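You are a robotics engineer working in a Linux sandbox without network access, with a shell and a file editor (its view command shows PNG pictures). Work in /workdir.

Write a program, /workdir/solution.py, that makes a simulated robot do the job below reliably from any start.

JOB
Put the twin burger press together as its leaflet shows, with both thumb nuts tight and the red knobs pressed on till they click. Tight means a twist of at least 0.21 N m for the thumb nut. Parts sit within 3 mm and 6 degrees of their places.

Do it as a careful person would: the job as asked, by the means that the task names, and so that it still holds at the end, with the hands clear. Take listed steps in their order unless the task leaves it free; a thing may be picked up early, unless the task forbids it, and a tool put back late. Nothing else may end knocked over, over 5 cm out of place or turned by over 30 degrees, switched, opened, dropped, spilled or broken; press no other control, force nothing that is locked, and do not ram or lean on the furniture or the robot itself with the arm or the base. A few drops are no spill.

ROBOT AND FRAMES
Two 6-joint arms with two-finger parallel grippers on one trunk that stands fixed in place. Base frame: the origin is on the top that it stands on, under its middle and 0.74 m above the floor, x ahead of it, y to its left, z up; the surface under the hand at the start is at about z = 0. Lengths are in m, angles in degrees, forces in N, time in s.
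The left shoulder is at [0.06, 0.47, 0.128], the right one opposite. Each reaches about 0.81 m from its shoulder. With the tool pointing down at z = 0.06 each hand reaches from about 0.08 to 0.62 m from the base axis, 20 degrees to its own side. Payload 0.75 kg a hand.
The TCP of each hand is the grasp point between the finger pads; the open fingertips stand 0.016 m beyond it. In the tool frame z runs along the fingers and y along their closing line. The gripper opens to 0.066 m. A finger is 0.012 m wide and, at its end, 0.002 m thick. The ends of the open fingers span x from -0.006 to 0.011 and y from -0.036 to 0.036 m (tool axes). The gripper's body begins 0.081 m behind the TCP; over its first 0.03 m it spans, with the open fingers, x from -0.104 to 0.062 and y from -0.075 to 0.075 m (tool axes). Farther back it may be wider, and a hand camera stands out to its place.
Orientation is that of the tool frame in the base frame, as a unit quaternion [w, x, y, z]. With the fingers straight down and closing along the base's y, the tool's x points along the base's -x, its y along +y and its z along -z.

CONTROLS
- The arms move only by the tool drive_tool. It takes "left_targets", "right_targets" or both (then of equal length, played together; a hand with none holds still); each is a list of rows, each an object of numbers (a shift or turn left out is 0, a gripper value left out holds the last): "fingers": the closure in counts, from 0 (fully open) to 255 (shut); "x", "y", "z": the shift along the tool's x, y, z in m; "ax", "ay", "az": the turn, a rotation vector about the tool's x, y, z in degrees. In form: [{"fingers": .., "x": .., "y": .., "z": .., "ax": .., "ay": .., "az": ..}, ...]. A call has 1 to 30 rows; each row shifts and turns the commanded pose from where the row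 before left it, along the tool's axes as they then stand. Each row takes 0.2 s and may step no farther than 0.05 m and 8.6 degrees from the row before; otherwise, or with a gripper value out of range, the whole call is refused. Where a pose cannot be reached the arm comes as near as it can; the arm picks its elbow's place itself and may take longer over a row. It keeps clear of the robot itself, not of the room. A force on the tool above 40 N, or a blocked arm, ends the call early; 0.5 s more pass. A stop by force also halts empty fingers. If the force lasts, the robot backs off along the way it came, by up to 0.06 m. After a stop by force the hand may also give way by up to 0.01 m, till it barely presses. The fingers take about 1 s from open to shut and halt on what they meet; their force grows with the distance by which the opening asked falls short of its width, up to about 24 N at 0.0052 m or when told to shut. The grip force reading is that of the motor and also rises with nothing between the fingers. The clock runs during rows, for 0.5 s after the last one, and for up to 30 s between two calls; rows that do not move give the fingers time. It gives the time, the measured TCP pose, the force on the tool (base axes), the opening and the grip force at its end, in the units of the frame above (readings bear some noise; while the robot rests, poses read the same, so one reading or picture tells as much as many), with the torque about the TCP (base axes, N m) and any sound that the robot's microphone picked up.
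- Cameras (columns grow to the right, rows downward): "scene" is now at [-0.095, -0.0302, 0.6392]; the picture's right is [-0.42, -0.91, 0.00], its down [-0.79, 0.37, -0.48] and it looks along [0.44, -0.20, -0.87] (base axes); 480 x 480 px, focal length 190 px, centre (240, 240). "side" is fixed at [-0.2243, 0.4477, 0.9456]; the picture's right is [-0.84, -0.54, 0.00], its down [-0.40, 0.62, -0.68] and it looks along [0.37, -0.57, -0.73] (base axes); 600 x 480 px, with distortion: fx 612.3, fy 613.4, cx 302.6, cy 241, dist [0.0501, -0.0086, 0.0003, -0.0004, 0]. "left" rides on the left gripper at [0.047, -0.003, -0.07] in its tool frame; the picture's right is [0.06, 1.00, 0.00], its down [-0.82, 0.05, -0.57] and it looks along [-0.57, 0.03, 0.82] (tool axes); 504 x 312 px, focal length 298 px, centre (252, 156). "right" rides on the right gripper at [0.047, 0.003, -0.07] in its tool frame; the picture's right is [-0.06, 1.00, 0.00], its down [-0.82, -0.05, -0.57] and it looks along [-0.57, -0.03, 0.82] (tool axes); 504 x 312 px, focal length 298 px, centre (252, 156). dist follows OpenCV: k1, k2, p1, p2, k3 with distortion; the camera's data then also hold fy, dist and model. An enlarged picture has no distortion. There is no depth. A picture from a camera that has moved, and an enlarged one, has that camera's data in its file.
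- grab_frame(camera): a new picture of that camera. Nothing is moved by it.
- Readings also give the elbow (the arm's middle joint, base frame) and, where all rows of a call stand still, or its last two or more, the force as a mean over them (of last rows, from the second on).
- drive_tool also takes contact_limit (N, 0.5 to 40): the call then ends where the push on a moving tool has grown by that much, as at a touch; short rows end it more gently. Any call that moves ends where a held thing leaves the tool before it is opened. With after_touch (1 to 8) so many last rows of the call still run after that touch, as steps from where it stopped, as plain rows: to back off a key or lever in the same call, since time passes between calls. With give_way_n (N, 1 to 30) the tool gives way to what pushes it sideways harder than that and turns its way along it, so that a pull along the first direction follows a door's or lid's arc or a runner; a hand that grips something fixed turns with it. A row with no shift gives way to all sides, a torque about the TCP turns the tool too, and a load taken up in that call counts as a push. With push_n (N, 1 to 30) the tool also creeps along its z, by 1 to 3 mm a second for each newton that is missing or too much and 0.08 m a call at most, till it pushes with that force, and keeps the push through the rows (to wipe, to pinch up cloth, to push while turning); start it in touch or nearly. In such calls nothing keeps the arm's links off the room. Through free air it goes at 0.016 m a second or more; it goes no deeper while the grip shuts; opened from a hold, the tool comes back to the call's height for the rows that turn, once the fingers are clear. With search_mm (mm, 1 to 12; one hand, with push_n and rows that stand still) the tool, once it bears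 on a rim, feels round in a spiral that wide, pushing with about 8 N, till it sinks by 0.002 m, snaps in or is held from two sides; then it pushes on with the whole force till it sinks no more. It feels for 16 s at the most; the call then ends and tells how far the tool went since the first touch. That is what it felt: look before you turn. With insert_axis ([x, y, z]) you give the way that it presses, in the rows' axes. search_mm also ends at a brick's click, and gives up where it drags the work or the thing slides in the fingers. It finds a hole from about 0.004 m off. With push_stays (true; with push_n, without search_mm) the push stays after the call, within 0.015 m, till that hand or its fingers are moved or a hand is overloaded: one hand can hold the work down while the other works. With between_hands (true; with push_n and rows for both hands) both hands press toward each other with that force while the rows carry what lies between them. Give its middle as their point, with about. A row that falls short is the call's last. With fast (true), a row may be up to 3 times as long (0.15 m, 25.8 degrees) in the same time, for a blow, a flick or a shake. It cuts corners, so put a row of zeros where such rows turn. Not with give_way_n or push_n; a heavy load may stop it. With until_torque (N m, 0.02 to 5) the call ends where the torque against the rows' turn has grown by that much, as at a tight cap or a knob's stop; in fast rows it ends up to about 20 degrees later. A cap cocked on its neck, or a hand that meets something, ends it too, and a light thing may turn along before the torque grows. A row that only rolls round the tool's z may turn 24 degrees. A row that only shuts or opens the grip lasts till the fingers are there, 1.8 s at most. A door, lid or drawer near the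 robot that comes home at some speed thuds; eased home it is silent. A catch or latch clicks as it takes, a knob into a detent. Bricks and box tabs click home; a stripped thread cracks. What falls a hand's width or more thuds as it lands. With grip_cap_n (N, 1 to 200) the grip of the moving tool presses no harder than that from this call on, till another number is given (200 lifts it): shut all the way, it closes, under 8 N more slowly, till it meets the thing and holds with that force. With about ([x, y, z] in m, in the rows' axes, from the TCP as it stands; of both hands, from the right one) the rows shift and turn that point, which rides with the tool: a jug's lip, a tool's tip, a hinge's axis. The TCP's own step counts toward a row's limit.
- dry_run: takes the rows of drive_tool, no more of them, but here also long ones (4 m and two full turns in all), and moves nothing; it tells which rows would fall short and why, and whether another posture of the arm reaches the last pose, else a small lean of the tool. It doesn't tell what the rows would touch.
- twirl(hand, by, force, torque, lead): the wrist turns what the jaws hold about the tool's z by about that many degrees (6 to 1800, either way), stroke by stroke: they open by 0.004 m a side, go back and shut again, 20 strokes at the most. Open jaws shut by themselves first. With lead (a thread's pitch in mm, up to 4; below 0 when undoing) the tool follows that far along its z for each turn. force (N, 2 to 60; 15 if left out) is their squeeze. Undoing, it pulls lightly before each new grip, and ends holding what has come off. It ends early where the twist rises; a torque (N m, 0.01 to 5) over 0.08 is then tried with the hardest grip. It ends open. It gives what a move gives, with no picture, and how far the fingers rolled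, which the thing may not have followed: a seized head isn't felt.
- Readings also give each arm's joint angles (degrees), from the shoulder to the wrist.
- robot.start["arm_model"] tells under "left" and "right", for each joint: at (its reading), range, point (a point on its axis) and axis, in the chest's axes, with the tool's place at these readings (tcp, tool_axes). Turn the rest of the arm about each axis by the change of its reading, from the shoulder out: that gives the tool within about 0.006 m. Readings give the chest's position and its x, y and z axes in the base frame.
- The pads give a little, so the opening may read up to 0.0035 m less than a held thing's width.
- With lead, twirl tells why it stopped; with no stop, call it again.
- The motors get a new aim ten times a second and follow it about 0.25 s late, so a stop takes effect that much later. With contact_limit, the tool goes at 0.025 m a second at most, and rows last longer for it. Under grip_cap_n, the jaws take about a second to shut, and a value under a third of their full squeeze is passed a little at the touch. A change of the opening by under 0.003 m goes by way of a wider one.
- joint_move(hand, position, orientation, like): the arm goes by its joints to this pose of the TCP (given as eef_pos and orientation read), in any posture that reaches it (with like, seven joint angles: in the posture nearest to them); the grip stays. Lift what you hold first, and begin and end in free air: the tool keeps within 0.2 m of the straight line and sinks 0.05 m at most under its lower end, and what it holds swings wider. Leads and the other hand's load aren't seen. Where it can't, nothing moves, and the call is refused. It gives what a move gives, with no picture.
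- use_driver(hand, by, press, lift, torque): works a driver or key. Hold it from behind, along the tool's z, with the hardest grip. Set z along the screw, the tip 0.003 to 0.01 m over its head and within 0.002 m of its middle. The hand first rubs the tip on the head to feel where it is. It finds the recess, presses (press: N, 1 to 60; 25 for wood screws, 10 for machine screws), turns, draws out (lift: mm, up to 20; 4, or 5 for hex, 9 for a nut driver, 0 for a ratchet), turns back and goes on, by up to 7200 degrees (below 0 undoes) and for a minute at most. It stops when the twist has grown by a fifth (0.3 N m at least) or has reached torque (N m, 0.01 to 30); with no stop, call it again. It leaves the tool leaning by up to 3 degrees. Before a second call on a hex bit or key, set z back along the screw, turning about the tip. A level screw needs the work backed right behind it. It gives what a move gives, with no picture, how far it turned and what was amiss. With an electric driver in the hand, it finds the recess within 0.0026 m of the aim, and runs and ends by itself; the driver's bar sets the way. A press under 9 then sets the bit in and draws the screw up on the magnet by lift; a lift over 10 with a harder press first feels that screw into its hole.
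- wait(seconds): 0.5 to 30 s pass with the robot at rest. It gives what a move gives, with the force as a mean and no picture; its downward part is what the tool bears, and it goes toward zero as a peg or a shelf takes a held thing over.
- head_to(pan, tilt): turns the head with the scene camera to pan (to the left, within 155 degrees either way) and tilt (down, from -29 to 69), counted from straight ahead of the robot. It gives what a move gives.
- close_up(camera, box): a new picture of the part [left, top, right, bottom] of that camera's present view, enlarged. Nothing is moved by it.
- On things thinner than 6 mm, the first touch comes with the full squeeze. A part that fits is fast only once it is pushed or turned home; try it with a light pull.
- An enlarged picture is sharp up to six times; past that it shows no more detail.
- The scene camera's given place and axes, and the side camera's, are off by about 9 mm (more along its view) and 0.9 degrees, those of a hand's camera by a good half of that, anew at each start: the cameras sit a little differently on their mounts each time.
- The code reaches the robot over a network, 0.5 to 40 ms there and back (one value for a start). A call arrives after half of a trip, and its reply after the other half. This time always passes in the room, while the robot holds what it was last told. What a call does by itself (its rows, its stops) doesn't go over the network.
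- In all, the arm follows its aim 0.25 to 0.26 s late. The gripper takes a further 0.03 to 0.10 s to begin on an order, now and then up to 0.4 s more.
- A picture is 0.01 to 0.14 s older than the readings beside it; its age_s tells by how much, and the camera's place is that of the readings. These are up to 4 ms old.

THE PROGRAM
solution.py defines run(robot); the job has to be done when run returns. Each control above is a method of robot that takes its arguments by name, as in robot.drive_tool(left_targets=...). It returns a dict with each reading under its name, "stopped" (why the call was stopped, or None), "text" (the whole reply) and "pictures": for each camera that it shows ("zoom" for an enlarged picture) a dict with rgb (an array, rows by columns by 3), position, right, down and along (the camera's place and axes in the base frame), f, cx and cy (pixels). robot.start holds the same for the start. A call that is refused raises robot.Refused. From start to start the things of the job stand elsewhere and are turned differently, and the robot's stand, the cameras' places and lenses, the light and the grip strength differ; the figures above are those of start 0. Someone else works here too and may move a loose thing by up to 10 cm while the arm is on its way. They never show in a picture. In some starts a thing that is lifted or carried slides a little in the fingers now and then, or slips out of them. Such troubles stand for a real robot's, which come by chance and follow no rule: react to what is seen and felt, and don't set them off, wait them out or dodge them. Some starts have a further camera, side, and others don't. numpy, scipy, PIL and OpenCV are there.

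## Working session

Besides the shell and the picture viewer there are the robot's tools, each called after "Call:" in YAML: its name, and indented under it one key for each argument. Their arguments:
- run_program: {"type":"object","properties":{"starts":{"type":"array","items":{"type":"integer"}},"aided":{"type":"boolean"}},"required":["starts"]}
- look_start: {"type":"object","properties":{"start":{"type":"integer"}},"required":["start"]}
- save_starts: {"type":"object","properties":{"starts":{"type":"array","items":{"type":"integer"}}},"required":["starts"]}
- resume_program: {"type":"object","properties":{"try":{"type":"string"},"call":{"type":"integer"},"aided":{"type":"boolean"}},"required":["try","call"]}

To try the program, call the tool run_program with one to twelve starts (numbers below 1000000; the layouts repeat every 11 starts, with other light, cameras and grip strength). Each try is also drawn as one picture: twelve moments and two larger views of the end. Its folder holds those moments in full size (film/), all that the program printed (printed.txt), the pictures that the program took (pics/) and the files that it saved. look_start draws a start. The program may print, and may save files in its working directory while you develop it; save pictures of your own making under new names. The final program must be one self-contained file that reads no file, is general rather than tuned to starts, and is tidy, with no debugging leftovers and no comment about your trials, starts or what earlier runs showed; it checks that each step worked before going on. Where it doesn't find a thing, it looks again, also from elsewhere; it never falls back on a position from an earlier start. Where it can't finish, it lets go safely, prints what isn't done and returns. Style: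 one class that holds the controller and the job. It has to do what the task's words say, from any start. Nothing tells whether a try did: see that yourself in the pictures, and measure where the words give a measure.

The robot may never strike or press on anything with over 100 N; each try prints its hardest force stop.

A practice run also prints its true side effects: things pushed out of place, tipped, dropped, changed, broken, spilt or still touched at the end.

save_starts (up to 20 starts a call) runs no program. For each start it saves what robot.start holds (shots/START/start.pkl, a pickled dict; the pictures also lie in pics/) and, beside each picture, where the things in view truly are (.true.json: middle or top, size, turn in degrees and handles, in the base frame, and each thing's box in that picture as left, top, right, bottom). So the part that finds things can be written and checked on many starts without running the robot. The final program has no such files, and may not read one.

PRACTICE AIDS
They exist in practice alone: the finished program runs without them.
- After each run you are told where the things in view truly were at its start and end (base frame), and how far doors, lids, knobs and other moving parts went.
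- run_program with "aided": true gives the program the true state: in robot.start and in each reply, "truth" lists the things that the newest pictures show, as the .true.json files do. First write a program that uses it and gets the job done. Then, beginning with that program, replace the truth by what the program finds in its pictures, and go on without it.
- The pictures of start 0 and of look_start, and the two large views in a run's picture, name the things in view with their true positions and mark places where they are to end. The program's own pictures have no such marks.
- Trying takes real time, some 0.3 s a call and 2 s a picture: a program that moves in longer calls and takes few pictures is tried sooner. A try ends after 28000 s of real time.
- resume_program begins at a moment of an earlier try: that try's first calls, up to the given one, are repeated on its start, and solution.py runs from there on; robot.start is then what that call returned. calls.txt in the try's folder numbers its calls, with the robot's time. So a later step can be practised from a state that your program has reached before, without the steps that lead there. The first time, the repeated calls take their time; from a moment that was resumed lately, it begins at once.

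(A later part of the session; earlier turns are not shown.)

```bash
cd /workdir && cat src/c_find.py src/d_move.py
```

```text
    # ---- finding things on the table ----

    def table_view(self, pictures):
        """Pictures from one viewpoint laid onto the map, and how much each cell shows of each colour."""
        colours, covered = np.ones(GRID.shape, np.float32), np.zeros(GRID.shape[:2], bool)
        for picture in sorted(pictures, key=lambda picture: picture.focal):
            camera = self.camera(picture)[0]
            pixels = self.project(picture, camera, GRID)
            inside = sample(self.open_view(picture), pixels) == 2
            colours[inside] = sample(cv2.GaussianBlur(picture.rgb, (0, 0), 0.8), pixels)[inside]
            covered |= inside
        r, g, b = np.log(colours + 6).transpose(2, 0, 1)
        tones = np.stack([r - g, g - b, g])
        wooden = covered & (abs(tones[0] - 0.3) < 0.2) & (tones[1] > 0.25) & (g > 4)
        warmth, yellow, light = tones - (np.median(tones[:, wooden], 1)[:, None, None] if wooden.any() else 0)
        hue, grey = warmth - 0.55 * yellow, -1.27 * warmth - 2.34 * yellow

        def ramp(values, low, high):
            return (np.clip((values - low) / (high - low), 0, 1) * covered).astype(np.float32)

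        plain = ramp(abs(hue), 0.3, 0.15)
        return SimpleNamespace(
            eye=camera[:3, 3], covered=covered, light=light, red=ramp(hue, 0.3, 0.6), green=ramp(-hue, 0.08, 0.18),
            pale=plain * ramp(grey, 0.2, 0.65) * ramp(light, -0.6, -0.4), dark=plain * ramp(light, -0.45, -0.65),
            wood=plain * ramp(abs(grey), 0.65, 0.4) * ramp(light, -1.1, -0.8))

    @staticmethod
    def sightings(view, kind):
        """Poses at which the view shows a face of this kind with table around it, the likeliest first."""
        colour, height, size = FACES[kind]
        growth = view.eye[2] / (view.eye[2] - height * MM)
        span = np.arange(-(half := int((np.max(size) + 20) * MM * growth / CELL)), half + 1) * CELL / growth / MM
        x, y = np.meshgrid(span, span, indexing="ij")
        best, yaws, table = np.zeros((3, *view.covered.shape), np.float32)
        for yaw in np.arange(0, np.pi, 4 * DEG) if np.ndim(size) else [0]:
            if np.ndim(size):
                along, across = x * np.cos(yaw) + y * np.sin(yaw), y * np.cos(yaw) - x * np.sin(yaw)
                gap = np.maximum(abs(along) - size[0], abs(across) - size[1])
            else:
                gap = abs(np.hypot(x, y) - size) - 3 if kind == "ring" else np.hypot(x, y) - size
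            face, margin = ((cells / cells.sum()).astype(np.float32) for cells in (gap < -1.2, abs(gap - 7) < 4))
            score = cv2.filter2D(getattr(view, colour), -1, face - margin, borderType=cv2.BORDER_CONSTANT)
            better = score > best
            best[better], yaws[better] = score[better], yaw
            table[better] = cv2.filter2D(view.wood, -1, margin)[better]
        peaks = (best == cv2.dilate(best, np.ones((21, 21)))) & (table > 0.3) & WORK_AREA
        peaks &= best > (0.25 if kind in ("ring", "base") else 0.42)
        peaks &= cv2.blur(np.float32(view.covered), (int(1.2 * half),) * 2) > 0.9
        if kind in ("disc", "plunger"):
            detail = cv2.blur(abs(cv2.Laplacian(cv2.GaussianBlur(view.light, (0, 0), 1), -1)), (20, 20))
            peaks &= (detail > 0.006) == (kind == "plunger")
        peaks = sorted(map(tuple, np.argwhere(peaks)), key=lambda peak: -best[peak])[:6]
        return [pose((view.eye + (GRID[peak] - view.eye) / growth) * [1, 1, 0], yaws[peak] * EZ) for peak in peaks]

    def missing(self):
        return [thing for thing in [self.base] + self.parts if thing.pose is None]

    def find(self, pictures):
        """Seeks the missing things anywhere on the table in these pictures; True if none is left."""
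        view, sightings = self.table_view(pictures), {}
        for thing in self.missing():
            if thing.kind not in sightings:
                sightings[thing.kind] = self.sightings(view, thing.kind)
            while thing.pose is None and sightings[thing.kind]:
                frame = sightings[thing.kind].pop(0)
                if thing.last_seen is not None and frame[:3, 0] @ thing.last_seen[:3, 0] < 0:
                    frame = frame @ pose(turn=np.pi * EZ)
                cell = tuple(((frame[:3, 3] - GRID[0, 0]) / CELL)[:2].astype(int))
                foreign = thing.last_seen is not None and self.clutter is not None and self.clutter[cell]
                if self.distance_to_things(frame[:3, 3] + 5 * MM * EZ) > 10 * MM and not foreign:
                    self.put(thing, None, frame, LYING)
                    if not self.fit(pictures, thing, 8 * MM, CERTAIN[thing.kind]):
                        thing.pose = None
        return not self.missing()

    def covered_by(self, thing, eye, margin):
        """The cells of the map that a thing hides from this eye."""
        frame = self.where(thing)
        cells = np.linalg.norm(GRID - frame[:3, 3], axis=-1) < 0.25
        cells[cells] = self.blocked(thing.shape, apply(inverse(frame), GRID[cells]), apply(inverse(frame), eye), margin)
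        return cells

    def table_unchanged(self):
        """Forgets the things in whose place the head now sees bare table; True if there is none.

        The rings mirror the table and are left to the hand camera.
        """
        view = self.table_view(self.head_pictures(1, 1))
        gone = [thing for thing in self.known() if thing.carrier is None and thing.kind != "ring"
                and (view.wood - getattr(view, FACES[thing.kind][0]))[self.covered_by(thing, view.eye, 0)].mean() > 0.6]
        for thing in gone:
            self.forget(thing)
        return not gone

    def zoom(self, camera, picture, pixels, margin):
        """An enlarged picture round these pixels, with a margin given in pixels."""
        middle, half = (pixels.max(0) + pixels.min(0)) / 2, np.ptp(pixels, axis=0) / 2 + margin
        half = picture.size / 2 * np.clip((2 * half / picture.size).max(), 0.25, 1)
        middle = np.clip(middle, half, picture.size - half)
        reply = self.call("close_up", camera=camera, box=np.r_[middle - half, middle + half].tolist())
        return self.develop(reply["pictures"]["zoom"], camera == "right")

    def head_pictures(self, rows=2, columns=3):
        """The work area seen from the head, in enlarged tiles."""
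        xs, ys = np.linspace(-0.05, 0.6, rows + 1), np.linspace(-0.66, 0.22, columns + 1)
        tiles = [list(itertools.product(xs[i:i + 2], ys[j:j + 2], [0])) for i, j in np.ndindex(rows, columns)]
        overview = self.first_survey[0]
        return [self.zoom("scene", overview, self.project(overview, self.camera(overview)[0], tile), 3) for tile in tiles]

    def hand_pictures(self, *things):
        """A picture from the hand, and enlarged ones of those of the things that are small in it."""
        moved = abs(self.posture() - self.seen_from)
        self.covariance[JOINTS, JOINTS] += np.diag((0.004 * moved + 0.002 * moved[:3].max() + 0.03 * DEG) ** 2)
        self.seen_from = self.posture()
        pictures = [self.develop(self.call("grab_frame", camera="right")["pictures"]["right"], True)]
        for thing in things:
            pixels = self.outline(pictures[0], thing, self.open_view(pictures[0])).pixels
            if len(pixels) and (np.ptp(pixels, axis=0) < 0.6 * pictures[0].size).all():
                pictures.append(self.zoom("right", pictures[0], pixels, 20))
        return pictures

    def map_room(self):
        """From the survey: the wall beside the table, and the distance to whatever else stands on it."""
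        view = self.table_view(self.first_survey)
        x, y = GRID[..., 0], GRID[..., 1]
        table_edge = ndimage.gaussian_filter1d(view.wood[abs(MAP_X - 0.38) < 0.15].mean(0), 2, order=1)
        self.wall = MAP_Y[(table_edge * (abs(SHOULDER[1] - MAP_Y - 0.15) < 0.1)).argmax()] - 0.015
        if self.clutter is None:
            self.clutter = view.covered & (view.wood < 0.3) & (x > 0.08) & (y > self.wall + 0.035)
            self.clutter &= np.hypot(x - SHOULDER[0], y - SHOULDER[1]) > 0.17
        for thing in self.known():
            if thing.carrier is None:
                self.clutter &= ~self.covered_by(thing, view.eye, 10 * MM)
        clutter = ndimage.binary_opening(self.clutter, iterations=3)
        clutter = ndimage.binary_fill_holes(np.pad(clutter, ((0, 1), (0, 0)), constant_values=True))[:-1]
        patches, _ = ndimage.label(clutter)
        leaflets = clutter & (np.bincount(patches.ravel())[patches] * CELL ** 2 > 0.008) & (x > 0.42)
        ceiling = np.where(leaflets, 0.012 + 2.1 * CELL * np.cumsum(leaflets, 0), 1)[::4, ::4]
        floor, filled, layers = GRID[::4, ::4], clutter[::4, ::4], []
        for height in np.arange(0, 0.36, VOXEL):
            shadow = view.eye + (floor - view.eye) * view.eye[2] / (view.eye[2] - height)
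            cells = (shadow - GRID[0, 0])[..., :2].transpose(2, 0, 1) / CELL
            filled = filled & ndimage.map_coordinates(clutter, cells, order=0, mode="nearest")
            layers.append(filled & (height < np.minimum(ceiling, 0.275)))
        self.room = (ndimage.distance_transform_edt(~np.dstack(layers)) - 0.5) * VOXEL

    # ---- keeping clear ----

    def distance_to_things(self, points, ignore=()):
        nearest = np.ones(np.shape(points)[:-1])
        for thing in self.known():
            if thing.carrier == "hand" or any(thing is other for other in ignore):
                continue
            x, y, z = np.moveaxis(apply(inverse(self.where(thing)), points), -1, 0)
            gaps = [(np.hypot(x - middle, y) - radius, abs(z - (low + high) / 2) - (high - low) / 2)
                    for middle, radius, _, low, high in thing.shape.tubes]
            if thing.shape.slab is not None:
                half_x, half_y, height = thing.shape.slab
                gaps.append((np.maximum(abs(x) - half_x, abs(y) - half_y), abs(z - height / 2) - height / 2))
            for side, up in gaps:
                nearest = np.minimum(nearest, np.hypot(np.maximum(side, 0), np.maximum(up, 0))
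                                     + np.minimum(np.maximum(side, up), 0))
        return nearest

    def distance_to_room(self, points):
        nearest = points[..., 1] - self.wall
        if self.room is not None:
            cells = np.moveaxis((points - GRID[0, 0]) / VOXEL, -1, 0)
            nearest = np.minimum(nearest, ndimage.map_coordinates(self.room, cells, order=1, mode="nearest"))
        for x, y, radius, height in COLUMNS:
            side = np.hypot(points[..., 0] - x, points[..., 1] - y) - radius
            nearest = np.minimum(nearest, np.maximum(side, points[..., 2] - height))
        return nearest

    def clearance(self, postures, opening, ignore=(), load=None):
        """The room that the arm has in each of a stack of postures, as a share of what is comfortable."""
        frames = chain(postures)
        balls = [(FINGER_BALLS * MM + [0, opening / 2, 0, 0]) * [1, side, 1, 1] for side in (1, -1)] + [HAND_BALLS * MM]
        comfort = [0.008 if z > -5 else 0.014 for z in FINGER_BALLS[:, 2]] * 2 + [0.022] * len(HAND_BALLS)
        if load is not None:
            edge = load.shape.edges[::7, :3]
            edge = apply(load.pose, np.vstack([edge, edge * [1, 1, 0]]))
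            balls, comfort = balls + [np.pad(edge, ((0, 0), (0, 1)))], comfort + [0.02] * len(edge)
        balls = np.vstack(balls)
        points = balls[:, :3] @ np.swapaxes(frames[6][..., :3, :3], -1, -2) + frames[6][..., None, :3, 3]
        gaps = np.minimum(self.distance_to_things(points, ignore), self.distance_to_room(points)) - balls[:, 3]
        floor = np.where(balls[:, 3] > 0.005, points[..., 2] - balls[:, 3], 1)
        back = (frames[1] @ pose(0.3 * EZ))[..., 1, 3] - 0.045 - self.wall
        bounds = np.minimum(postures - LIMITS[0], LIMITS[1] - postures).min(-1) / (3 * DEG)
        return np.minimum.reduce([(np.minimum(gaps, floor) / comfort).min(-1), back / 0.015, bounds])

    def choose(self, tools, costs, opening, retreat, ignore=(), load=None):
        """The cheapest of these tool poses that the arm has room for, also when backed off by the retreats.

        A pose that the robot refuses makes those like it dearer.
        """
        tools = np.array(tools)
        ways = np.repeat(tools[:, None], 4, 1)
        ways[..., :3, 3] += np.linspace(0, 1, 4)[:, None] * np.reshape(retreat, (-1, 1, 3))
        room = self.clearance(solve_arm(ways), opening, ignore, load).min(1)
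        costs = np.where(room > -0.15, costs + 12 * (1 - room.clip(None, 1)) ** 2, np.inf)
        marks = tools[:, :3] @ np.array([[0, 0, -0.2, 1], [0.025, 0, -0.1, 1]]).T
        for _ in range(min(30, np.isfinite(costs).sum())):
            index = costs.argmin()
            if self.reachable(ways[index, [3, 0]]):
                return tools[index]
            costs += 2 * np.exp(-((marks - marks[index]) ** 2).sum((1, 2)) / 0.04 ** 2)
            costs[index] = np.inf
        return None

    def reachable(self, tools):
        """Whether the robot's own guard lets the arm into these poses, and a little beyond the last."""
        beyond = [pose(0.006 * side - 0.003 * EZ) @ tools[-1] for side in (EX, EY, -EX, -EY)]
        here, postures = self.posture(), solve_arm(np.array([*tools, *beyond])) - self.errors[JOINTS]
        way = chain(np.vstack([np.linspace(here, postures[0], 5)[1:], postures[1:]]))[-1]
        return "fall short" not in self.call("dry_run", right_targets=self.rows(self.aim, way))["text"]

    # ---- moving ----

    @staticmethod
    def rows(start, tools):
        steps = inverse(np.concatenate([[start], tools[:-1]])) @ tools
        return [dict(zip(("x", "y", "z", "ax", "ay", "az"), np.r_[step[:3, 3], turn_of(step) / DEG].tolist()))
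                for step in steps]

    def drive(self, rows, **options):
        """Plays rows on the right arm; a call that is cut short is a setback."""
        reply = self.call("drive_tool", right_targets=rows, **options)
        if reply["stopped"] or "out of reach" in reply["text"] or options:
            self.restart_aim()
        if reply["stopped"]:
            raise RuntimeError(f"the arm stopped: {reply['stopped']}")

    def restart_aim(self):
        self.aim, self.sense, self.lag = self.tool_reading(), np.zeros(6), np.zeros(6)

    def follow(self, postures):
        """Leads the joints through these true postures, each ahead by its friction."""
        postures, aims = np.array(postures) - self.errors[JOINTS], [self.aim]
        for step, posture in zip(np.diff(postures, axis=0, prepend=[self.posture()]), postures):
            self.sense = np.where(abs(step) > 0.02 * DEG, np.sign(step), self.sense)
            aim = chain(posture + self.lag + FRICTION * self.sense)[-1]
            change = inverse(aims[-1]) @ aim
            count = max(np.linalg.norm(change[:3, 3]) / 0.048, np.linalg.norm(turn_of(change)) / (8.4 * DEG))
            aims.extend(blend(aims[-1], aim, int(count) + 1))
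        rows, self.aim = self.rows(self.aim, np.array(aims[1:])) + [STILL] * 2, aims[-1]
        for first in range(0, len(rows), 30):
            self.drive(rows[first:first + 30])
        self.lag = np.clip(solve_arm(self.aim) - self.posture() - FRICTION * self.sense, -3 * DEG, 3 * DEG)
        if abs(self.posture() - postures[-1]).max() > 7 * DEG:
            self.restart_aim()
            raise RuntimeError("the arm did not get where it was sent")

    def relax(self):
        """Stops leading the joints, so that the tool stays where it is even when it is shaken."""
        self.sense = np.zeros(6)
        self.follow([self.posture() + self.errors[JOINTS]])

    def slide(self, tool, step=0.008):
        """Moves the tool straight to a pose, easing in and out."""
        here = self.where("hand")
        change = inverse(here) @ tool
        count = int(max(np.linalg.norm(change[:3, 3]) / step, np.linalg.norm(turn_of(change)) / (4 * DEG))) + 1
        self.follow(solve_arm(blend(here, tool, 2 * count)[[*range(0, 2 * count, 2), -1]]))

    def lift_to(self, tool):
        """Slides to a pose, and again if the tool stays well below it."""
        for _ in range(3):
            self.slide(tool)
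            if (tool - self.where("hand"))[2, 3] < 5 * MM:
                break

    def rise(self, height):
        self.lift_to(pose(height * EZ) @ self.where("hand"))

    def pressing(self):
        return self.reading.get("right_mean force", self.reading["right_contact_force"])[2] > TOUCH

    def creep(self, tool, step, up=EZ):
        """Lowers the tool to a pose in short steps, aiming afresh at each, till it is there or bears on something.

        Returns the way that is left.
        """
        gap = (self.where("hand") - tool)[:3, 3] @ up
        for _ in range(int(gap / step) + 5):
            if gap < 0.7 * MM:
                break
            stride = min(gap, step)
            self.slide(pose((gap - stride) * up) @ tool, 0.0025)
            before, gap = gap, (self.where("hand") - tool)[:3, 3] @ up
            if self.pressing() and before - gap < 0.5 * stride:
                break
        return gap

    def travel(self, tool):
        """Moves to a pose by the shortest way that clears everything, with whatever the hand holds."""
        ends = np.array([self.where("hand"), tool])
        outward = unit((ends[:, :3, 3] - SHOULDER) * [1, 1, 0])
        ways = []
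        for rise, *shifts in itertools.product((0, 0.03, 0.06, 0.1, 0.15), (0, 0.08, -0.08), (0, 0.08, -0.08)):
            vias = ends.copy()
            vias[:, :3, 3] += outward * np.array(shifts)[:, None]
            vias[:, 2, 3] = np.maximum(ends[:, 2, 3], ends[:, 2, 3].mean() + rise if rise else 0)
            ways.append(solve_arm(np.array([ends[0], *vias, ends[1]])))
        ways = np.array(ways)
        legs = np.linspace(ways[:, :-1], ways[:, 1:], 12, axis=2)
        room = self.clearance(legs, self.opening(), load=self.held()).clip(None, 1.5)
        lengths = np.linalg.norm(np.diff(chain(legs)[-1][..., :3, 3], axis=2), axis=-1).sum(2)
        lengths += 0.05 * abs(np.diff(ways[..., 5]))
        crowding = np.maximum(1.5 - room, 0) ** 2 + 30 * np.maximum(0.4 - room, 0)
        way = ways[(lengths * (1 + 6 * crowding.mean(2))).sum(1).argmin()]
        tools = chain(way)[-1]
        spans = np.maximum(np.linalg.norm(np.diff(tools[:, :3, 3], axis=0), axis=1) / 0.028,
                           abs(np.diff(way, axis=0)).max(1) / (7 * DEG)) + 1e-6
        marks = np.r_[0, np.cumsum(spans)]
        shares = np.linspace(0, 1, int(marks[-1] * 1.3) + 4)[1:]
        shares = marks[-1] * (shares - 0.1 * np.sin(2 * np.pi * shares))
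        self.follow(np.column_stack([np.interp(shares, marks, joint) for joint in way.T]))

    def trim(self, tool, local, tolerance, lever=0.):
        """Brings the tool's point local over where this pose has it, with the joints that have least friction.

        With a lever, the turn about the upright counts as much as it shifts a point that far out.
        """
        light = [0, 4, 5] if lever else [0, 4]
        for _ in range(7):
            here, slopes = self.hand()
            point = apply(here, local)
            miss = np.r_[(apply(tool, local) - point)[:2], lever * turn_of(tool @ inverse(here))[2]]
            if np.linalg.norm(miss) < tolerance:
                break
            shifts = slopes[:3, light] + np.cross(slopes[3:, light].T, point).T
            change = np.zeros(6)
            change[light] = 0.8 * np.linalg.lstsq(np.vstack([shifts[:2], lever * slopes[5, light]]), miss, rcond=1e-2)[0]
            change[abs(change) < 0.035 * DEG] = 0
            self.follow([self.posture() + self.errors[JOINTS] + change])

    def roll(self, angle, **options):
        """Turns the wrist alone; gives the twist that then holds against it, or None if that stopped it."""
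        count = int(abs(angle) / (23 * DEG)) + 1
        self.aim, self.sense[5] = self.aim @ pose(turn=angle * EZ), np.sign(angle)
        rows = [{"az": angle / DEG / count}] * count + [STILL] * 2
        if self.call("drive_tool", right_targets=rows, **options)["stopped"]:
            return self.restart_aim()
        return -np.sign(angle) * self.tool_reading()[:3, 2] @ self.reading["right_ft_torque"]

    def grip(self, opening):
        self.drive([{"fingers": int(np.clip(255 * (1 - opening / OPEN), 0, 255))}, STILL])

    def opening(self):
        return self.reading["right_grip_width"]
```

```bash
cd /workdir && sed -n 1,290p src/e_job.py
```

```text
    # ---- looking round ----

    def clear_left_arm(self):
        left = self.tool_reading("left")
        if left[1, 3] < 0.4:
            aside = pose([0.3 - left[0, 3], 0.47 - left[1, 3], max(0.26 - left[2, 3], 0)]) @ left
            self.call("drive_tool", left_targets=self.rows(left, blend(left, aside, 24)))

    def park(self):
        self.travel(pointing([0.34, -0.44, 0.27], 0))

    def viewpoint(self, spot, distance, turn=0., lean=0.):
        """A clear pose, near this turn and lean, from which the hand camera sees the spot between the fingers."""
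        options = list(itertools.product(np.arange(-180, 180, 20) * DEG, np.arange(-30, 31, 10) * DEG, (0, 0.05)))
        yaw = heading(spot - SHOULDER) + turn
        tools = [pointing(spot, yaw + round_by, tip, [0.025 - 0.3 * (distance + more), 0, distance + more])
                 for round_by, tip, more in options]
        costs = np.array([abs(round_by) + 3 * abs(tip - lean) + 10 * more for round_by, tip, more in options])
        return self.choose(tools, costs, OPEN, [0, 0, -0.01], load=self.held())

    def look_at(self, spot, distance, turn=0., lean=0.):
        """Takes the hand camera to a viewpoint; False if there is none."""
        tool = self.viewpoint(spot, distance, turn, lean)
        if tool is not None:
            self.travel(tool)
        return tool is not None

    def sweep(self, wanted):
        """Passes the hand camera over the table till the wanted things are found."""
        spots = [np.array([x, y, 0]) for y in (-0.52, -0.28, -0.04) for x in (0.2, 0.42)] + [np.array([0.06, -0.24, 0])]
        for turn in 0, np.pi / 2:
            hints = [thing.last_seen[:3, 3] * [1, 1, 0] for thing in wanted if thing.last_seen is not None]
            for spot in hints + spots:
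                if all(thing.pose is not None for thing in wanted):
                    return
                if self.look_at(spot, 0.24, turn):
                    self.find(self.hand_pictures())

    def search(self):
        """Finds whatever is missing or has been moved, with the head and then with the hand camera."""
        self.park()
        self.table_unchanged()
        if self.missing() and not self.find(self.head_pictures()):
            self.sweep(self.missing())
        self.map_room()
        if self.base.pose is None:
            raise RuntimeError("the base is nowhere to be seen")

    def survey(self):
        """Gets both arms out of the head's view and finds the parts."""
        self.clear_left_arm()
        self.park()
        self.call("head_to", pan=-30, tilt=54)
        self.first_survey = [self.develop(self.call("grab_frame", camera="scene")["pictures"]["scene"], False)]
        self.first_survey += self.head_pictures()
        self.find(self.first_survey)
        self.map_room()

    def calibrate(self):
        """Learns the errors of the arm and the hand camera from the fingers and from views of the base."""
        pictures = []
        for opening in 0.024, OPEN:
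            self.grip(opening)
            pictures.append(self.zoom("right", self.hand_pictures()[0], np.array([[120, 40], [385, 195]]), 0))
        if not self.fit(pictures, self.fingers, 0.02, 0.45):
            raise RuntimeError("the hand camera does not show the fingers")
        spot, pictures = self.where(self.base)[:3, 3] + 0.03 * EZ, []
        for turn, lean in (-140, 0), (-70, 15), (0, -15), (0, 20), (70, -10), (140, 0):
            if self.look_at(spot, 0.19, turn * DEG, lean * DEG):
                pictures += self.hand_pictures()
                pictures.append(self.zoom("right", pictures[-1], np.array([[115, 0], [390, 170]]), 0))
        doubt = self.covariance.copy()
        if not self.fit(pictures[::2], self.base, 0.05, 0.6):
            self.forget(self.base)
            raise RuntimeError("the hand camera does not show the base")
        self.covariance += 0.05 * doubt
        self.fit(pictures, self.base, 0.011)
        self.clutter = None
        self.map_room()

    # ---- taking a part and putting it down ----

    @staticmethod
    def gape(part, spare=18):
        return min(OPEN, (HANDLING[part.kind].width + spare) * MM)

    @staticmethod
    def leans_too_far(part, lean, slack):
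        low, high = HANDLING[part.kind].leans
        return not low - slack < lean / DEG < high + slack

    @staticmethod
    def overhang(part):
        """How far a part stands above the fingertips that hold it."""
        return (HANDLING[part.kind].height - HANDLING[part.kind].grip) * MM

    def grasp_for(self, part):
        """The best pose in which to take a part."""
        frame, handling = self.where(part), HANDLING[part.kind]
        radial = heading(frame[:3, 3] - SHOULDER)
        yaws = radial + np.arange(-170, 171, 10) * DEG
        if part.kind == "bridge":
            yaws = heading(frame[:3, 0]) + np.array([0, np.pi])
        options = list(itertools.product(yaws, np.arange(-36, 37, 6) * DEG))
        costs = np.array([0.15 * abs(wrap(yaw - radial)) + 3 * abs(lean) + 2 * self.leans_too_far(part, lean, 1)
                          for yaw, lean in options])
        for grip in [handling.grip] + [PIN_GRIP] * (part.kind == "plunger"):
            tools = [pointing(apply(frame, (grip + 4 * abs(np.sin(lean))) * MM * EZ), yaw, lean, PINCH)
                     for yaw, lean in options]
            retreats = [-tool[:3, 2] * (self.overhang(part) + 0.055) for tool in tools]
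            tool = self.choose(tools, costs, self.gape(part), retreats, [part])
            if tool is not None:
                return tool
        raise RuntimeError(f"there is no way to take the {part.kind}")

    def sight(self, part, tool, *doubts):
        """Looks at a part and returns the tool pose, shifted by as much as the part has."""
        before = self.where(part)
        if not self.follow_up(self.hand_pictures(part), part, *doubts, LYING if part.carrier is None else SLID):
            self.forget(part)
            raise RuntimeError(f"the {part.kind} is not where it was")
        after = self.where(part)
        return (after @ inverse(before) if part.kind == "bridge" else pose((after - before)[:3, 3])) @ tool

    def reach_for(self, part):
        """Brings the open fingers round a part, looking at it on the way."""
        self.grip(OPEN)
        for _ in range(3):
            planned = self.grasp_for(part)
            self.travel(planned @ pose(-(self.overhang(part) + 0.055) * EZ))
            tool = self.sight(part, planned)
            if not self.table_unchanged():
                raise RuntimeError("something has been moved")
            if np.linalg.norm((tool - planned)[:3, 3]) < 0.009:
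                break
        above = pose(-(self.overhang(part) + 0.01) * EZ)
        self.slide(tool @ above)
        tool = self.sight(part, tool, NUDGED)
        self.grip(self.gape(part))
        self.creep(tool @ above @ pose(0.005 * EZ), 0.006, -tool[:3, 2])
        self.trim(tool @ above, TIP * EZ, 1 * MM, 0.03 * (part.kind == "bridge"))
        if self.creep(tool, max(0.005, self.overhang(part) / 3), -tool[:3, 2]) > 2.5 * MM:
            raise RuntimeError(f"the fingers met something at the {part.kind}")

    def close_on(self, part):
        frame, width = self.where(part), HANDLING[part.kind].width
        self.grip(0)
        if not (PIN_WIDTH if part.kind == "plunger" else width) - 4.2 < self.opening() / MM < width + 1.8:
            self.forget(part)
            raise RuntimeError(f"the fingers missed the {part.kind}")
        self.put(part, "hand", frame, (2, 1, 2, 2))
        part.pose[1, 3] = 0

    def draw_out(self, part):
        """Draws the held part away from the arm's foot, under whose rim it would catch when lifted."""
        outline = apply(self.where(part), part.shape.edges[:, :3])
        overlap = FOOT - np.linalg.norm((outline - SHOULDER)[:, :2], axis=1).min()
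        if overlap > 0:
            outward = heading(outline.mean(0) - SHOULDER)
            ways = [apply(pose(turn=(outward + turn) * EZ), overlap / np.cos(turn) * EX) + 0.005 * EZ
                    for turn in np.array([0, 25, -25, 50, -50]) * DEG]
            way = max(ways, key=lambda way: min(self.distance_to_things(outline + way).min(), 0.01))
            self.slide(pose(way) @ self.where("hand"), 0.004)

    def take(self, part):
        self.reach_for(part)
        self.close_on(part)
        self.draw_out(part)
        self.lift_to(self.where("hand") @ pose(-0.03 * EZ))
        self.watch(part)

    def watch(self, part, *others):
        """Measures how the hand holds a part; gives the pictures, which show the others too."""
        pictures = self.hand_pictures(part, *others)
        if self.opening() < 3 * MM or not self.follow_up(pictures, part, STEADY, SLID, ASKEW):
            raise RuntimeError(f"the {part.kind} has slipped")
        return pictures

    def held_badly(self, part):
        """Whether the part sits in the fingers so that they cannot bring it to its place."""
        grip, tips = HANDLING[part.kind].grip, apply(inverse(part.pose), PINCH)[2] / MM
        shallow = {"ring": tips < 0.6 * grip, "disc": tips < 0.6 * grip, "plunger": tips > grip + 12}.get(part.kind)
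        return shallow or self.leans_too_far(part, np.arctan2(-part.pose[0, 2], -part.pose[2, 2]), 4)

    def tool_for(self, part, frame):
        """The tool pose that puts the held part at this pose, turned about its axis as little as may be."""
        spin = heading((inverse(frame) @ self.where(part))[:3, 0])
        if part.kind == "bridge":
            spin = np.pi * np.round(spin / np.pi)
        return frame @ pose(turn=spin * EZ) @ inverse(part.pose)

    def release_for(self, part, frame, rise):
        """The best tool pose in which to set the held part at this pose, coming down from rise above it."""
        spins = np.array([0, np.pi]) if part.kind == "bridge" else np.arange(0, 360, 10) * DEG
        tools = np.array([frame @ pose(turn=spin * EZ) @ inverse(part.pose) for spin in spins])
        inward = unit((self.where(self.base)[:3, 3] - frame[:3, 3]) * [1, 1, 0]) * (part.kind != "bridge")
        costs = 0.2 * abs(solve_arm(tools)[:, 5]) + 0.6 * tools[:, :3, 0] @ inward
        return self.choose(tools, costs, self.gape(part, 12), rise * EZ)

    def let_go(self, part, carrier):
        frame = self.where(part)
        self.relax()
        self.grip(self.gape(part, HANDLING[part.kind].slack))
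        self.put(part, carrier, frame, (1, 1, 1, 1))

    def free_spots(self, part):
        """Places on the table with room for the part and the hand, the best first."""
        spots = np.array([SHOULDER * [1, 1, 0] + radius * np.array([np.cos(angle), np.sin(angle), 0])
                          for radius in np.arange(0.26, 0.5, 0.02) for angle in np.arange(-9, 95, 4) * DEG])
        yaws = heading((spots - SHOULDER).T) + np.pi / 2
        frames = [pose(spot, yaw * EZ) for spot, yaw in zip(spots, yaws)]
        points = np.array([apply(frame, part.shape.edges[::5, :3] * [1, 1, 0] + 0.008 * EZ) for frame in frames])
        free = np.minimum(self.distance_to_things(points), self.distance_to_room(points)).min(1)
        costs = np.linalg.norm(spots - self.where(part)[:3, 3], axis=1) - 10 * free.clip(None, 0.055)
        return [frames[index] for index in np.argsort(costs)[:12]]

    def set_aside(self, part):
        """Sets the held part down on a free spot where the hand can take it from straight above."""
        for frame in self.free_spots(part):
            tool = self.release_for(part, frame, 0.03)
            if tool is not None:
                break
        else:
            raise RuntimeError(f"there is no room to set the {part.kind} down")
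        self.travel(pose(0.025 * EZ) @ tool)
        self.follow_up(self.hand_pictures(part), part, SLID, ASKEW)
        self.creep(self.tool_for(part, frame), 0.006)
        self.let_go(part, None)
        self.rise(self.overhang(part) + 0.035)
        frame = self.where(part)
        self.put(part, None, pose(frame[:3, 3] * [1, 1, 0], heading(frame[:3, 0]) * EZ), LYING)

    # ---- putting the press together ----

    def place_of(self, kind, side, height=None):
        """The pose of a part at its place, or over it with its underside at this height in mm."""
        handling = HANDLING[kind]
        height = handling.rest if height is None else height
        return self.where(self.base) @ pose(np.array([handling.pitch * side, 0, height]) * MM)

    def miss(self, part, frame):
        """How far the part is beside and above this pose, and how much it is tilted against it."""
        local = inverse(frame) @ self.where(part)
        beside = np.hypot(*local[:2, 3]) + (0.088 * abs(local[1, 0]) if part.kind == "bridge" else 0)
        return beside, local[2, 3], np.arccos(min(abs(local[2, 2]), 1))

    def in_place(self, part, side, height=None):
        """Whether the part is at its place, or on its way there and no higher than this."""
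        if part is None or part.pose is None:
            return False
        beside, above, tilt = self.miss(part, self.place_of(part.kind, side))
        slack = 0 if height is None else height - HANDLING[part.kind].rest
        return beside < 3 * MM and -3 < above / MM < slack + 2 and tilt < 5.5 * DEG

    def mate_of(self, part, side):
        return self.fitted.get((HANDLING[part.kind].mate, side))

    def line_up(self, part, side):
        """Measures the held part, the base and the part that takes it."""
        mate = self.mate_of(part, side)
        pictures = self.watch(part, *[mate] * (mate is not None))
        if not self.follow_up(pictures, self.base, NUDGED, LYING) and self.in_view(pictures, self.base):
            self.forget(self.base)
            raise RuntimeError("the base is not where it was")
        if mate is not None:
            self.follow_up(pictures, mate, STEADY, SLID)

    def over_place(self, part, side, height, centred=False):
        """The tool pose that holds the part at this height over the part that takes it, or over its place."""
        frame, mate = self.place_of(part.kind, side, height), self.mate_of(part, side)
        if mate is not None and not centred:
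            frame[:2, 3] = apply(self.where(mate), HANDLING[mate.kind].height * MM * EZ)[:2]
        return self.tool_for(part, frame)

    def lower_in(self, part, side, offset):
        """Lowers the held part into its place, aiming finely before each narrow fit; False where it catches."""
        handling = HANDLING[part.kind]
        for gate in handling.gates:
            if self.where(part)[2, 3] > gate * MM:
                tool = pose(offset) @ self.over_place(part, side, gate + 2)
                self.creep(tool, 0.005)
                self.trim(tool, part.pose[:3, 3], 0.55 * MM, 0.06 * (part.kind == "bridge"))
                tool = pose(offset) @ self.over_place(part, side, max(gate - 4, handling.depth))
                if self.creep(tool, 0.003) > 2 * MM:
                    return False
        self.creep(self.over_place(part, side, handling.depth, part.kind == "plunger"), 0.006)
        return True

    def insert(self, part, side):
        """Carries the held part over its place and puts it in; where it catches, lifts it and aims again."""
```

```bash
cd /workdir && sed -n 290,540p src/e_job.py; cat dev/wrap.py; cat dev/ed.py; cat dev/ov.py; cat dev/replay.py
```

```text
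        """Carries the held part over its place and puts it in; where it catches, lifts it and aims again."""
        handling = HANDLING[part.kind]
        hover = (max(handling.gates[0] + 35, 115) - handling.depth) * MM
        tool = self.release_for(part, self.place_of(part.kind, side, handling.depth), hover)
        if tool is None:
            raise RuntimeError(f"there is no room to put the {part.kind} in")
        self.travel(pose(hover * EZ) @ tool)
        self.line_up(part, side)
        gate = handling.gates[0]
        for offset in 0.7 * MM * np.array([0 * EX, 0 * EX, EX, EY, -EX, -EY]):
            if self.held_badly(part):
                raise RuntimeError(f"the {part.kind} has shifted in the fingers")
            self.lift_to(self.over_place(part, side, gate + 10))
            self.line_up(part, side)
            if not self.lower_in(part, side, offset) and part.kind == "knob" and self.press_on(search_mm=4):
                return
            self.line_up(part, side)
            if self.in_place(part, side, handling.depth):
                return
            gate = min((gate for gate in handling.gates if gate + 3 > self.where(part)[2, 3] / MM), default=gate)
        raise RuntimeError(f"the {part.kind} does not go in")

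    def measure_press(self, *parts):
        """Measures the base by its own edges and those of its parts; gives pictures that show these parts well."""
        for step, part in self.fitted.items():
            if self.in_place(part, step[1]):
                self.put(part, self.base, self.place_of(*step), SEATED)
        pictures = self.hand_pictures(*parts)
        self.follow_up(pictures, self.base, NUDGED, LYING)
        return pictures

    def check_on_press(self, part, side, *frames):
        """Measures a part that was left on the press, be it at its place or near one of these poses."""
        self.put(part, self.base, self.place_of(part.kind, side), SEATED)
        pictures = self.measure_press(part)
        return self.follow_up(pictures, part, STEADY, SLID) or self.guess(pictures, part, self.base, frames, SLID, 0.65)

    def reseat(self, ring, side):
        """Sets a ring that rides on the lip of its seat back in, lifting it so little that its filling stays."""
        self.reach_for(ring)
        self.close_on(ring)
        try:
            self.watch(ring)
            self.slide(self.over_place(ring, side, HANDLING["ring"].gates[0] + 2), 0.003)
            self.line_up(ring, side)
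            self.lower_in(ring, side, 0 * EX)
        finally:
            self.let_go(ring, self.base)
        self.put(ring, self.base, self.place_of("ring", side), SEATED)
        self.rise(0.1)

    def mend_rings(self):
        """Looks at the rings from the side, and reseats one that has been pushed up out of its seat."""
        rings = {side: self.fitted["ring", side] for side in (1, -1)}
        for _ in range(3):
            frame = self.where(self.base)
            spot = apply(frame, 0.04 * EZ)
            if self.look_at(spot, 0.13, wrap(heading(frame[:3, 1]) - heading(spot - SHOULDER), np.pi)):
                pictures = self.measure_press(*rings.values())
                for ring in rings.values():
                    self.follow_up(pictures, ring, STEADY, SLID)
            astray = [side for side, ring in rings.items() if not self.in_place(ring, side)]
            if not astray:
                return
            self.reseat(rings[astray[0]], astray[0])

    def stroke_for(self, tool):
        """The widest range of wrist angles through which the hand can turn in this pose."""
        postures = np.tile(solve_arm(tool), (31, 1))
        postures[:, 5] = np.linspace(-150, 150, 31) * DEG
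        ranges, count = ndimage.label(self.clearance(postures, OPEN, self.known()) > 0.5)
        if not count:
            raise RuntimeError("there is no room to turn the nut")
        return postures[ranges == np.bincount(ranges)[1:].argmax() + 1, 5][[0, -1]]

    def grip_nut(self, nut, side):
        """Measures a nut on its stud and takes hold of it right over its axis; gives its way left, in turns."""
        handling, pictures = HANDLING["nut"], self.hand_pictures(nut)
        self.follow_up(pictures, self.base, NUDGED, LYING)
        if not self.follow_up(pictures, nut, (0.3, 1, 0.5, 0), SLID) or not self.in_place(nut, side, 101):
            raise RuntimeError("the nut is not on its stud")
        height = self.miss(nut, self.place_of("nut", side, 0))[1] / MM
        tool = self.place_of("nut", side, height + handling.grip - 0.5) @ pointing(0, 0, 0, TIP * EZ)
        tool = tool @ pose(turn=heading((inverse(tool) @ self.where("hand"))[:3, 0]) * EZ)
        offset = inverse(tool) @ self.where("hand")
        if offset[2, 3] > 1.5 * MM or np.linalg.norm(turn_of(offset)) > 1.5 * DEG:
            self.lift_to(pose(0.003 * EZ) @ tool)
        self.creep(tool, 0.004)
        self.trim(tool, TIP * EZ, 0.55 * MM)
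        self.grip(0)
        if abs(self.opening() / MM - handling.width + 1.2) > 3:
            raise RuntimeError("the fingers missed the nut")
        return (height - handling.rest) / THREAD

    def snug(self, last, friction):
        """Turns the held nut in ever smaller steps till it is tight (True) or the wrist is at its last angle."""
        twists = [0]
        while self.posture()[5] < last:
            twist = self.roll(np.clip((TWIST - twists[-1]) / 0.013, 3, 20) * DEG)
            twists.append(TWIST if twist is None else twist - friction)
            if twists[-1] > TWIST - 0.02 or (len(twists) > 4 and min(twists[-4:]) > TIGHT + 0.02):
                return True
        return False

    def tighten(self, nut, side):
        """Runs a nut down its stud stroke by stroke, and tightens it. One that goes stiff early is turned back."""
        first, last = self.stroke_for(self.where("hand"))
        frictions = []
        for _ in range(int(14 * 2 * np.pi / (last - first + 0.3))):
            frictions.append(self.roll(first - self.posture()[5]) or 0)
            free = 2 * np.pi * (self.grip_nut(nut, side) - 1.3)
            if free > 0.5 and self.roll(min(free, last - first), until_torque=TWIST) is None:
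                self.roll(first - self.posture()[5])
            tight = free < last - first and self.snug(last, np.median(frictions))
            self.grip(self.gape(nut, 12))
            if tight:
                return
        raise RuntimeError("the nut does not come tight")

    def press_on(self, force=25, **options):
        """Presses the held knob down unless it has clicked already; tells whether it has clicked then."""
        if not self.clicked:
            self.call("drive_tool", right_targets=[STILL] * (4 if options else 12), push_n=force, **options)
            self.restart_aim()
        return self.clicked

    def fit_part(self, kind, side, part):
        """Does one step with this part, going on from wherever the part is now."""
        handling, self.clicked = HANDLING[kind], False
        if part.carrier is self.base and kind != "nut" and self.in_place(part, side):
            return
        if part.carrier is self.base and kind in ("nut", "knob") and self.in_place(part, side, handling.depth + 1):
            self.reach_for(part)
            if kind == "knob":
                self.close_on(part)
        else:
            if part.carrier != "hand":
                self.take(part)
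            if self.held_badly(part):
                self.set_aside(part)
                self.take(part)
            self.insert(part, side)
        if part.carrier == "hand":
            if kind == "knob" and not self.press_on():
                self.press_on(30)
            self.let_go(part, self.base)
        if kind == "nut":
            self.tighten(part, side)
        frame = self.where(part)
        self.rise(self.overhang(part) + 0.03)
        if not self.check_on_press(part, side, frame) or not self.in_place(part, side):
            raise RuntimeError(f"the {kind} does not sit at its place")

    def recover(self, side, part, regrip):
        """After a setback: gets the hand clear, and finds out where everything is."""
        self.drive([STILL] * 4)
        if self.held() is not None and self.opening() < 3 * MM:
            self.forget(self.held())
        if self.held() is None:
            self.grip(self.opening() + 0.012)
        self.rise(max(0.16 - self.where("hand")[2, 3], 0.02))
        if self.held() is None:
            self.grip(OPEN)
        if part is not None and part.pose is None and self.base.pose is not None:
            self.seek_on_press(part, side)
        self.search()
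        if self.held() is not None and regrip:
            self.set_aside(part)

    def seek_on_press(self, part, side):
        """Looks whether a part that was lost over its place has come to rest there."""
        handling = HANDLING[part.kind]
        place = self.place_of(part.kind, side)
        if part.last_seen is None or np.linalg.norm((part.last_seen - place)[:2, 3]) > 0.04:
            return
        frames = [self.place_of(part.kind, side, height) for height in (handling.rest, handling.depth, *handling.gates)]
        for turn in 0, np.pi / 2:
            if part.pose is None and self.look_at(place[:3, 3] + handling.height * MM * EZ, 0.08, turn):
                self.put(part, self.base, place, ASKEW)
                pictures = self.hand_pictures(part)
                if not self.guess(pictures, part, self.base, frames, SLID):
                    self.guess(pictures, part, self.base, frames, ASKEW)

    def choose_part(self, kind, side):
        """The nearest loose part of this kind."""
        loose = [part for part in self.known() if part.kind == kind and part.carrier is None]
        if not loose:
            raise RuntimeError(f"no {kind} is to be seen")
        return min(loose, key=lambda part: np.linalg.norm((self.where(part) - self.place_of(kind, side))[:3, 3]))

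    def do_step(self, kind, side):
        """Fits one part, with several attempts."""
        part = None
        for attempt in range(7):
            try:
                if attempt:
                    self.recover(side, part, attempt % 2 == 0)
                if (kind, side) in (("plunger", 1), ("bridge", 0)) and attempt < 3 and self.held() is None:
                    self.mend_rings()
                if part is None or part.carrier is None:
                    part = self.choose_part(kind, side)
                self.fit_part(kind, side, part)
                self.fitted[kind, side] = part
                return
            except (RuntimeError, self.robot.Refused) as setback:
                print(f"Setback with a {kind}: {setback}.")
        raise RuntimeError(f"the {kind} could not be fitted")

    def get_ready(self):
        self.survey()
        for attempt in range(3):
            try:
                if self.base.pose is None:
                    self.search()
                self.calibrate()
                if self.missing():
                    self.search()
                return
            except RuntimeError as setback:
                print(f"Setback: {setback}.")
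        raise RuntimeError("the robot could not find its bearings")

    def withdraw(self):
        """Puts down whatever the hand holds and takes the hand away."""
        try:
            if self.held() is not None:
                self.rise(max(0.16 - self.where("hand")[2, 3], 0.02))
                self.set_aside(self.held())
            self.grip(OPEN)
            self.park()
        except (RuntimeError, self.robot.Refused) as setback:
            print(f"The hand could not withdraw: {setback}.")

    def assemble(self):
        try:
            self.get_ready()
            for kind, side in STEPS:
                self.do_step(kind, side)
        except (RuntimeError, self.robot.Refused) as setback:
            print(f"Giving up: {setback}.")
        self.withdraw()
        left = [kind for kind, side in STEPS if (kind, side) not in self.fitted]
        print(f"Not fitted: {', '.join(left)}." if left else "The press is put together.")


def run(robot):
    PressAssembler(robot).assemble()
"""Development wrapper: logs calls, fits and moves of press.PressAssembler."""
import sys,pickle,traceback,time,os,json
sys.path[:0]=['/workdir','/workdir/dev']
import numpy as np, cv2
from press import *
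np.set_printoptions(suppress=True,linewidth=200,precision=1)
def overlay(A,p,things):
    im=p.rgb[...,::-1].copy();m=A.open_view(p)
    for t in things:
        if t.pose is None: continue
        o=A.outline(p,t,m)
        if len(o.scale)<4: continue
        off,w=A.nearest_edges(p,o,.5*MM)
        for (a,b),k in zip(o.pixels,w): cv2.circle(im,(int(a*16),int(b*16)),10,(255,0,255) if k>.25 else (255,255,0),-1,cv2.LINE_AA,4)
    return im
class Dev(PressAssembler):
    def __init__(s,robot):
        s.f=open('log.txt','w',buffering=1);s.n=0;s.depth=0;s.k=0;s.t0=time.time();os.makedirs('ov',exist_ok=True);s.raw=[];s.shares=[];super().__init__(robot)
    def say(s,*a): print(f'{s.n:4d} {s.reading["clock"]:6.1f}',' '*s.depth,*a,file=s.f)
    def call(s,control,**k):
        r=super().call(control,**k);s.n+=1
        s.raw.append((s.n,control,k,{a:b for a,b in r.items() if a not in('pictures','truth')}))
        t=r['text']
        if control=='dry_run':
            if 'fall short' in t: s.say('DRY',t[29:120].replace('\n',' | '))
        elif control not in('grab_frame','close_up'):
            extra=[l for l in t.split('\n') if not l.startswith(('left_','right_','chest','head pan','clock','right joints allow','left joints allow'))]
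            if extra or 'push_n' in k: s.say('CALL',control,{a:b for a,b in k.items() if 'targets' not in a},' | '.join(extra)[:330],'tool',s.where('hand')[:3,3]/MM,'open',r['right_grip_width'])
        return r
    def match(s,*a):
        r=super().match(*a);s.shares.append(r[0]);return r
    def fit(s,pictures,t,*a): return s.logged(super().fit,pictures,t,*a)
    def follow_up(s,pictures,t,*a): return s.logged(super().follow_up,pictures,t,*a)
    def logged(s,f,pictures,t,*args):
        b=s.frame(t,pictures[0].joints)[0]
        ok=f(pictures,t,*args);s.k+=1
        a=s.frame(t,pictures[0].joints)[0];loc=t.pose
        s.say(f'fit#{s.k} {t.kind}','ok' if ok else 'NO',' '.join(f'{x:.2f}' for x in s.shares),'at',a[:3,3]/MM,'d',(a-b)[:3,3]/MM,'tilt',a[:2,2]/DEG,*(['in hand',loc[:3,3]/MM,f'{np.arccos(min(1,-loc[2,2]))/DEG:.0f}'] if t.carrier=='hand' else ['on base',loc[:3,3]/MM] if t.carrier is s.base else []),f'yaw {heading(a[:3,0])/DEG:.1f}'*(t.kind=='base'));s.shares=[]
        if pictures[0].joints is not None:
            sel=pictures[:2] if len(pictures)<5 else pictures[1:4:2]
            cv2.imwrite(f'ov/{s.k:03d}.jpg',np.hstack([overlay(s,p,[t]) for p in sel]),[1,88])
        return ok
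    def follow(s,postures):
        try: super().follow(postures)
        finally:
            e=s.where('hand');g=chain(postures[-1])[-1]
            s.say('move',len(postures),'to',g[:3,3]/MM,'err',(e-g)[:3,3]/MM,f'lag {abs(s.lag).max()/DEG:.1f}','F',np.array(s.reading.get('right_mean force',s.reading['right_contact_force'])))
    def choose(s,tools,costs,opening,retreat,ignore=(),load=None):
        t=super().choose(tools,costs,opening,retreat,ignore,load)
        s.say('choose',None if t is None else f'q {solve_arm(t)/DEG} lean {np.arccos(min(1,-t[2,2]))/DEG:.0f} room {s.clearance(solve_arm(t),opening,ignore,load):.2f}');return t
    def grip(s,o):
        super().grip(o);s.say(f'grip {o/MM:.0f} -> {s.opening()/MM:.1f}')
    def roll(s,a,**k):
        t=super().roll(a,**k);s.say(f'roll {a/DEG:.0f} twist',t and round(t,2),'tool',s.where('hand')[:3,3]/MM);return t
    def miss(s,part,frame):
        m=super().miss(part,frame)
        if m[0]<.03 and not any(part is x for x in s.fitted.values()): s.say('miss',np.array(m)/[MM,MM,DEG])
        return m
    def forget(s,t):
        s.say('FORGET',t.kind);super().forget(t)
def traced(name):
    def f(s,*a,**k):
        s.say('>>',name,*[getattr(x,'kind',x) for x in a if not isinstance(x,(np.ndarray,list))]);s.depth+=1
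        try: return getattr(super(Dev,s),name)(*a,**k)
        except RuntimeError as e:
            if not getattr(e,'said',0): s.say('!!',name,e);e.said=1
            raise
        finally: s.depth-=1
    setattr(Dev,name,f)
for n in('survey','calibrate','take','insert','lower_in','set_aside','let_go','do_step','tighten','press_on','recover','search','sweep','seek_on_press','stand_up','reseat','mend_rings','withdraw'):
    if hasattr(PressAssembler,n): traced(n)
def snapshot(A):
    st={k:v for k,v in A.__dict__.items() if k not in('robot','f','raw')}
    st['first_survey']=[SimpleNamespace(**{k:v for k,v in vars(p).items() if k not in('slopes','grain')}) for p in A.first_survey]
    st['reading']={k:v for k,v in A.reading.items() if k!='pictures'}
    os.makedirs('state',exist_ok=True);pickle.dump(st,open(f'state/{A.n}.pkl','wb'))
def _do_step(s,*a,_f=Dev.do_step):
    snapshot(s);return _f(s,*a)
Dev.do_step=_do_step
def restore(A,run,n):
    st=pickle.load(open(f'/workdir/runs/{run}/state/{n}.pkl','rb'))
    for k in('t0','depth'): st.pop(k,None)
    A.__dict__.update(st);A.n=n;A.reading=A.robot.start
    for t in A.things:
        t.shape=SHAPES[t.kind];t.number=[id(x) for x in A.things].index(id(t))
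        for k,v in vars(A.fresh).items(): t.__dict__.setdefault(k,v)
def go_on(A,steps=99):
    try:
        for st in [st for st in STEPS if st not in A.fitted][:steps]: A.do_step(*st)
    except RuntimeError as e: print('Giving up',e)
    A.withdraw()
def run(robot,job=Dev.assemble,state=None):
    A=Dev(robot);A.fresh=SimpleNamespace(**vars(A.base))
    import shutil;shutil.copy('/workdir/press.py','press.py')
    if state: restore(A,*state)
    else: pickle.dump(dict(robot.start),open('start.pkl','wb'))
    try: job(A)
    except Exception as e:
        A.say(traceback.format_exc());print('CRASHED',repr(e)[:150])
    finally:
        A.say('errors',A.errors[:6]/DEG,A.errors[6:9]/MM,'wall',A.wall,'real',time.time()-A.t0)
        pickle.dump(A.raw,open('raw.pkl','wb'))
import glob
def sub(old,new):
    hits=[f for f in glob.glob('/workdir/src/*.py') if old in open(f).read()]
    assert len(hits)==1 and open(hits[0]).read().count(old)==1,(hits,old[:70])
    s=open(hits[0]).read();open(hits[0],'w').write(s.replace(old,new))
def method(name,new):
    import re
    for f in glob.glob('/workdir/src/*.py'):
        s=open(f).read()
        m=re.search(r'^(    @staticmethod\n)?    def '+name+r'\(.*?\n(?=\n    (def |@|# ----)|\n\ndef |\n?\Z)',s,re.S|re.M)
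        if m:
            new=new.strip('\n')
            open(f,'w').write(s[:m.start()]+(new+'\n'+s[m.end():] if new else s[m.end()+1:]));return
    raise KeyError(name)
import sys,cv2,numpy as np
run=sys.argv[1];ims=[]
for k in sys.argv[2:]:
    half=k[-1]=='z';n=int(k.rstrip('z'))
    im=cv2.imread(f'/workdir/runs/{run}/ov/{n:03d}.jpg');im=(im[:,-504:] if half else im[:,:504]).copy()
    cv2.putText(im,k,(4,16),0,.55,(0,255,255),2);ims.append(im)
while len(ims)%2: ims.append(ims[0]*0)
cv2.imwrite('/workdir/tmp/a.png',np.vstack([np.hstack(ims[i:i+2]) for i in range(0,len(ims),2)]))
"""replay.py RUN CALL: re-runs the recorded replies through the code that made them, saves the state at that call."""
import sys,pickle,glob,json,os,importlib.util
sys.path[:0]=['/workdir','/workdir/dev']
import numpy as np, cv2
class Stop(BaseException): pass
def shot(f):
    d=json.load(open(f));d['rgb']=cv2.imread(f[:-4]+'png')[...,::-1].copy();return d
class Tape:
    Refused=type('Refused',(Exception,),{})
    def __init__(s,run,stop):
        s.raw=pickle.load(open(run+'/raw.pkl','rb'));s.n=0;s.stop=stop
        s.pics=sorted((f for f in glob.glob(run+'/pics/*.json') if not os.path.basename(f).startswith('000') and 'true' not in f),key=lambda f:int(os.path.basename(f).split('_')[0]))
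        num=run.rstrip('/').split('start')[-1];f=run+'/start.pkl'
        s.start=pickle.load(open(f if os.path.exists(f) else f'/workdir/shots/{num}/start.pkl','rb'))
    def __getattr__(s,name):
        def f(**k):
            if s.n==s.stop: raise Stop
            n,c,a,r=s.raw[s.n];s.n+=1
            assert c==name,(n,c,name)
            r=dict(r)
            if c in('grab_frame','close_up'): p=s.pics.pop(0);r['pictures']={p[:-5].split('_')[-1]:shot(p)}
            return r
        return f
def state(A): return {k:v for k,v in A.__dict__.items() if k not in('robot','f','raw')}
if __name__=='__main__':
    run,n=sys.argv[1],int(sys.argv[2])
    spec=importlib.util.spec_from_file_location('old',sys.argv[3] if len(sys.argv)>3 else run+'/press.py');old=importlib.util.module_from_spec(spec);spec.loader.exec_module(old)
    A=old.PressAssembler(Tape(run,n))
    try: A.assemble()
    except Stop: pass
    os.makedirs(run+'/state',exist_ok=True);pickle.dump(state(A),open(f'{run}/state/{n}.pkl','wb'));print('saved',A.robot.n,list(A.fitted),A.held() and A.held().kind)
```

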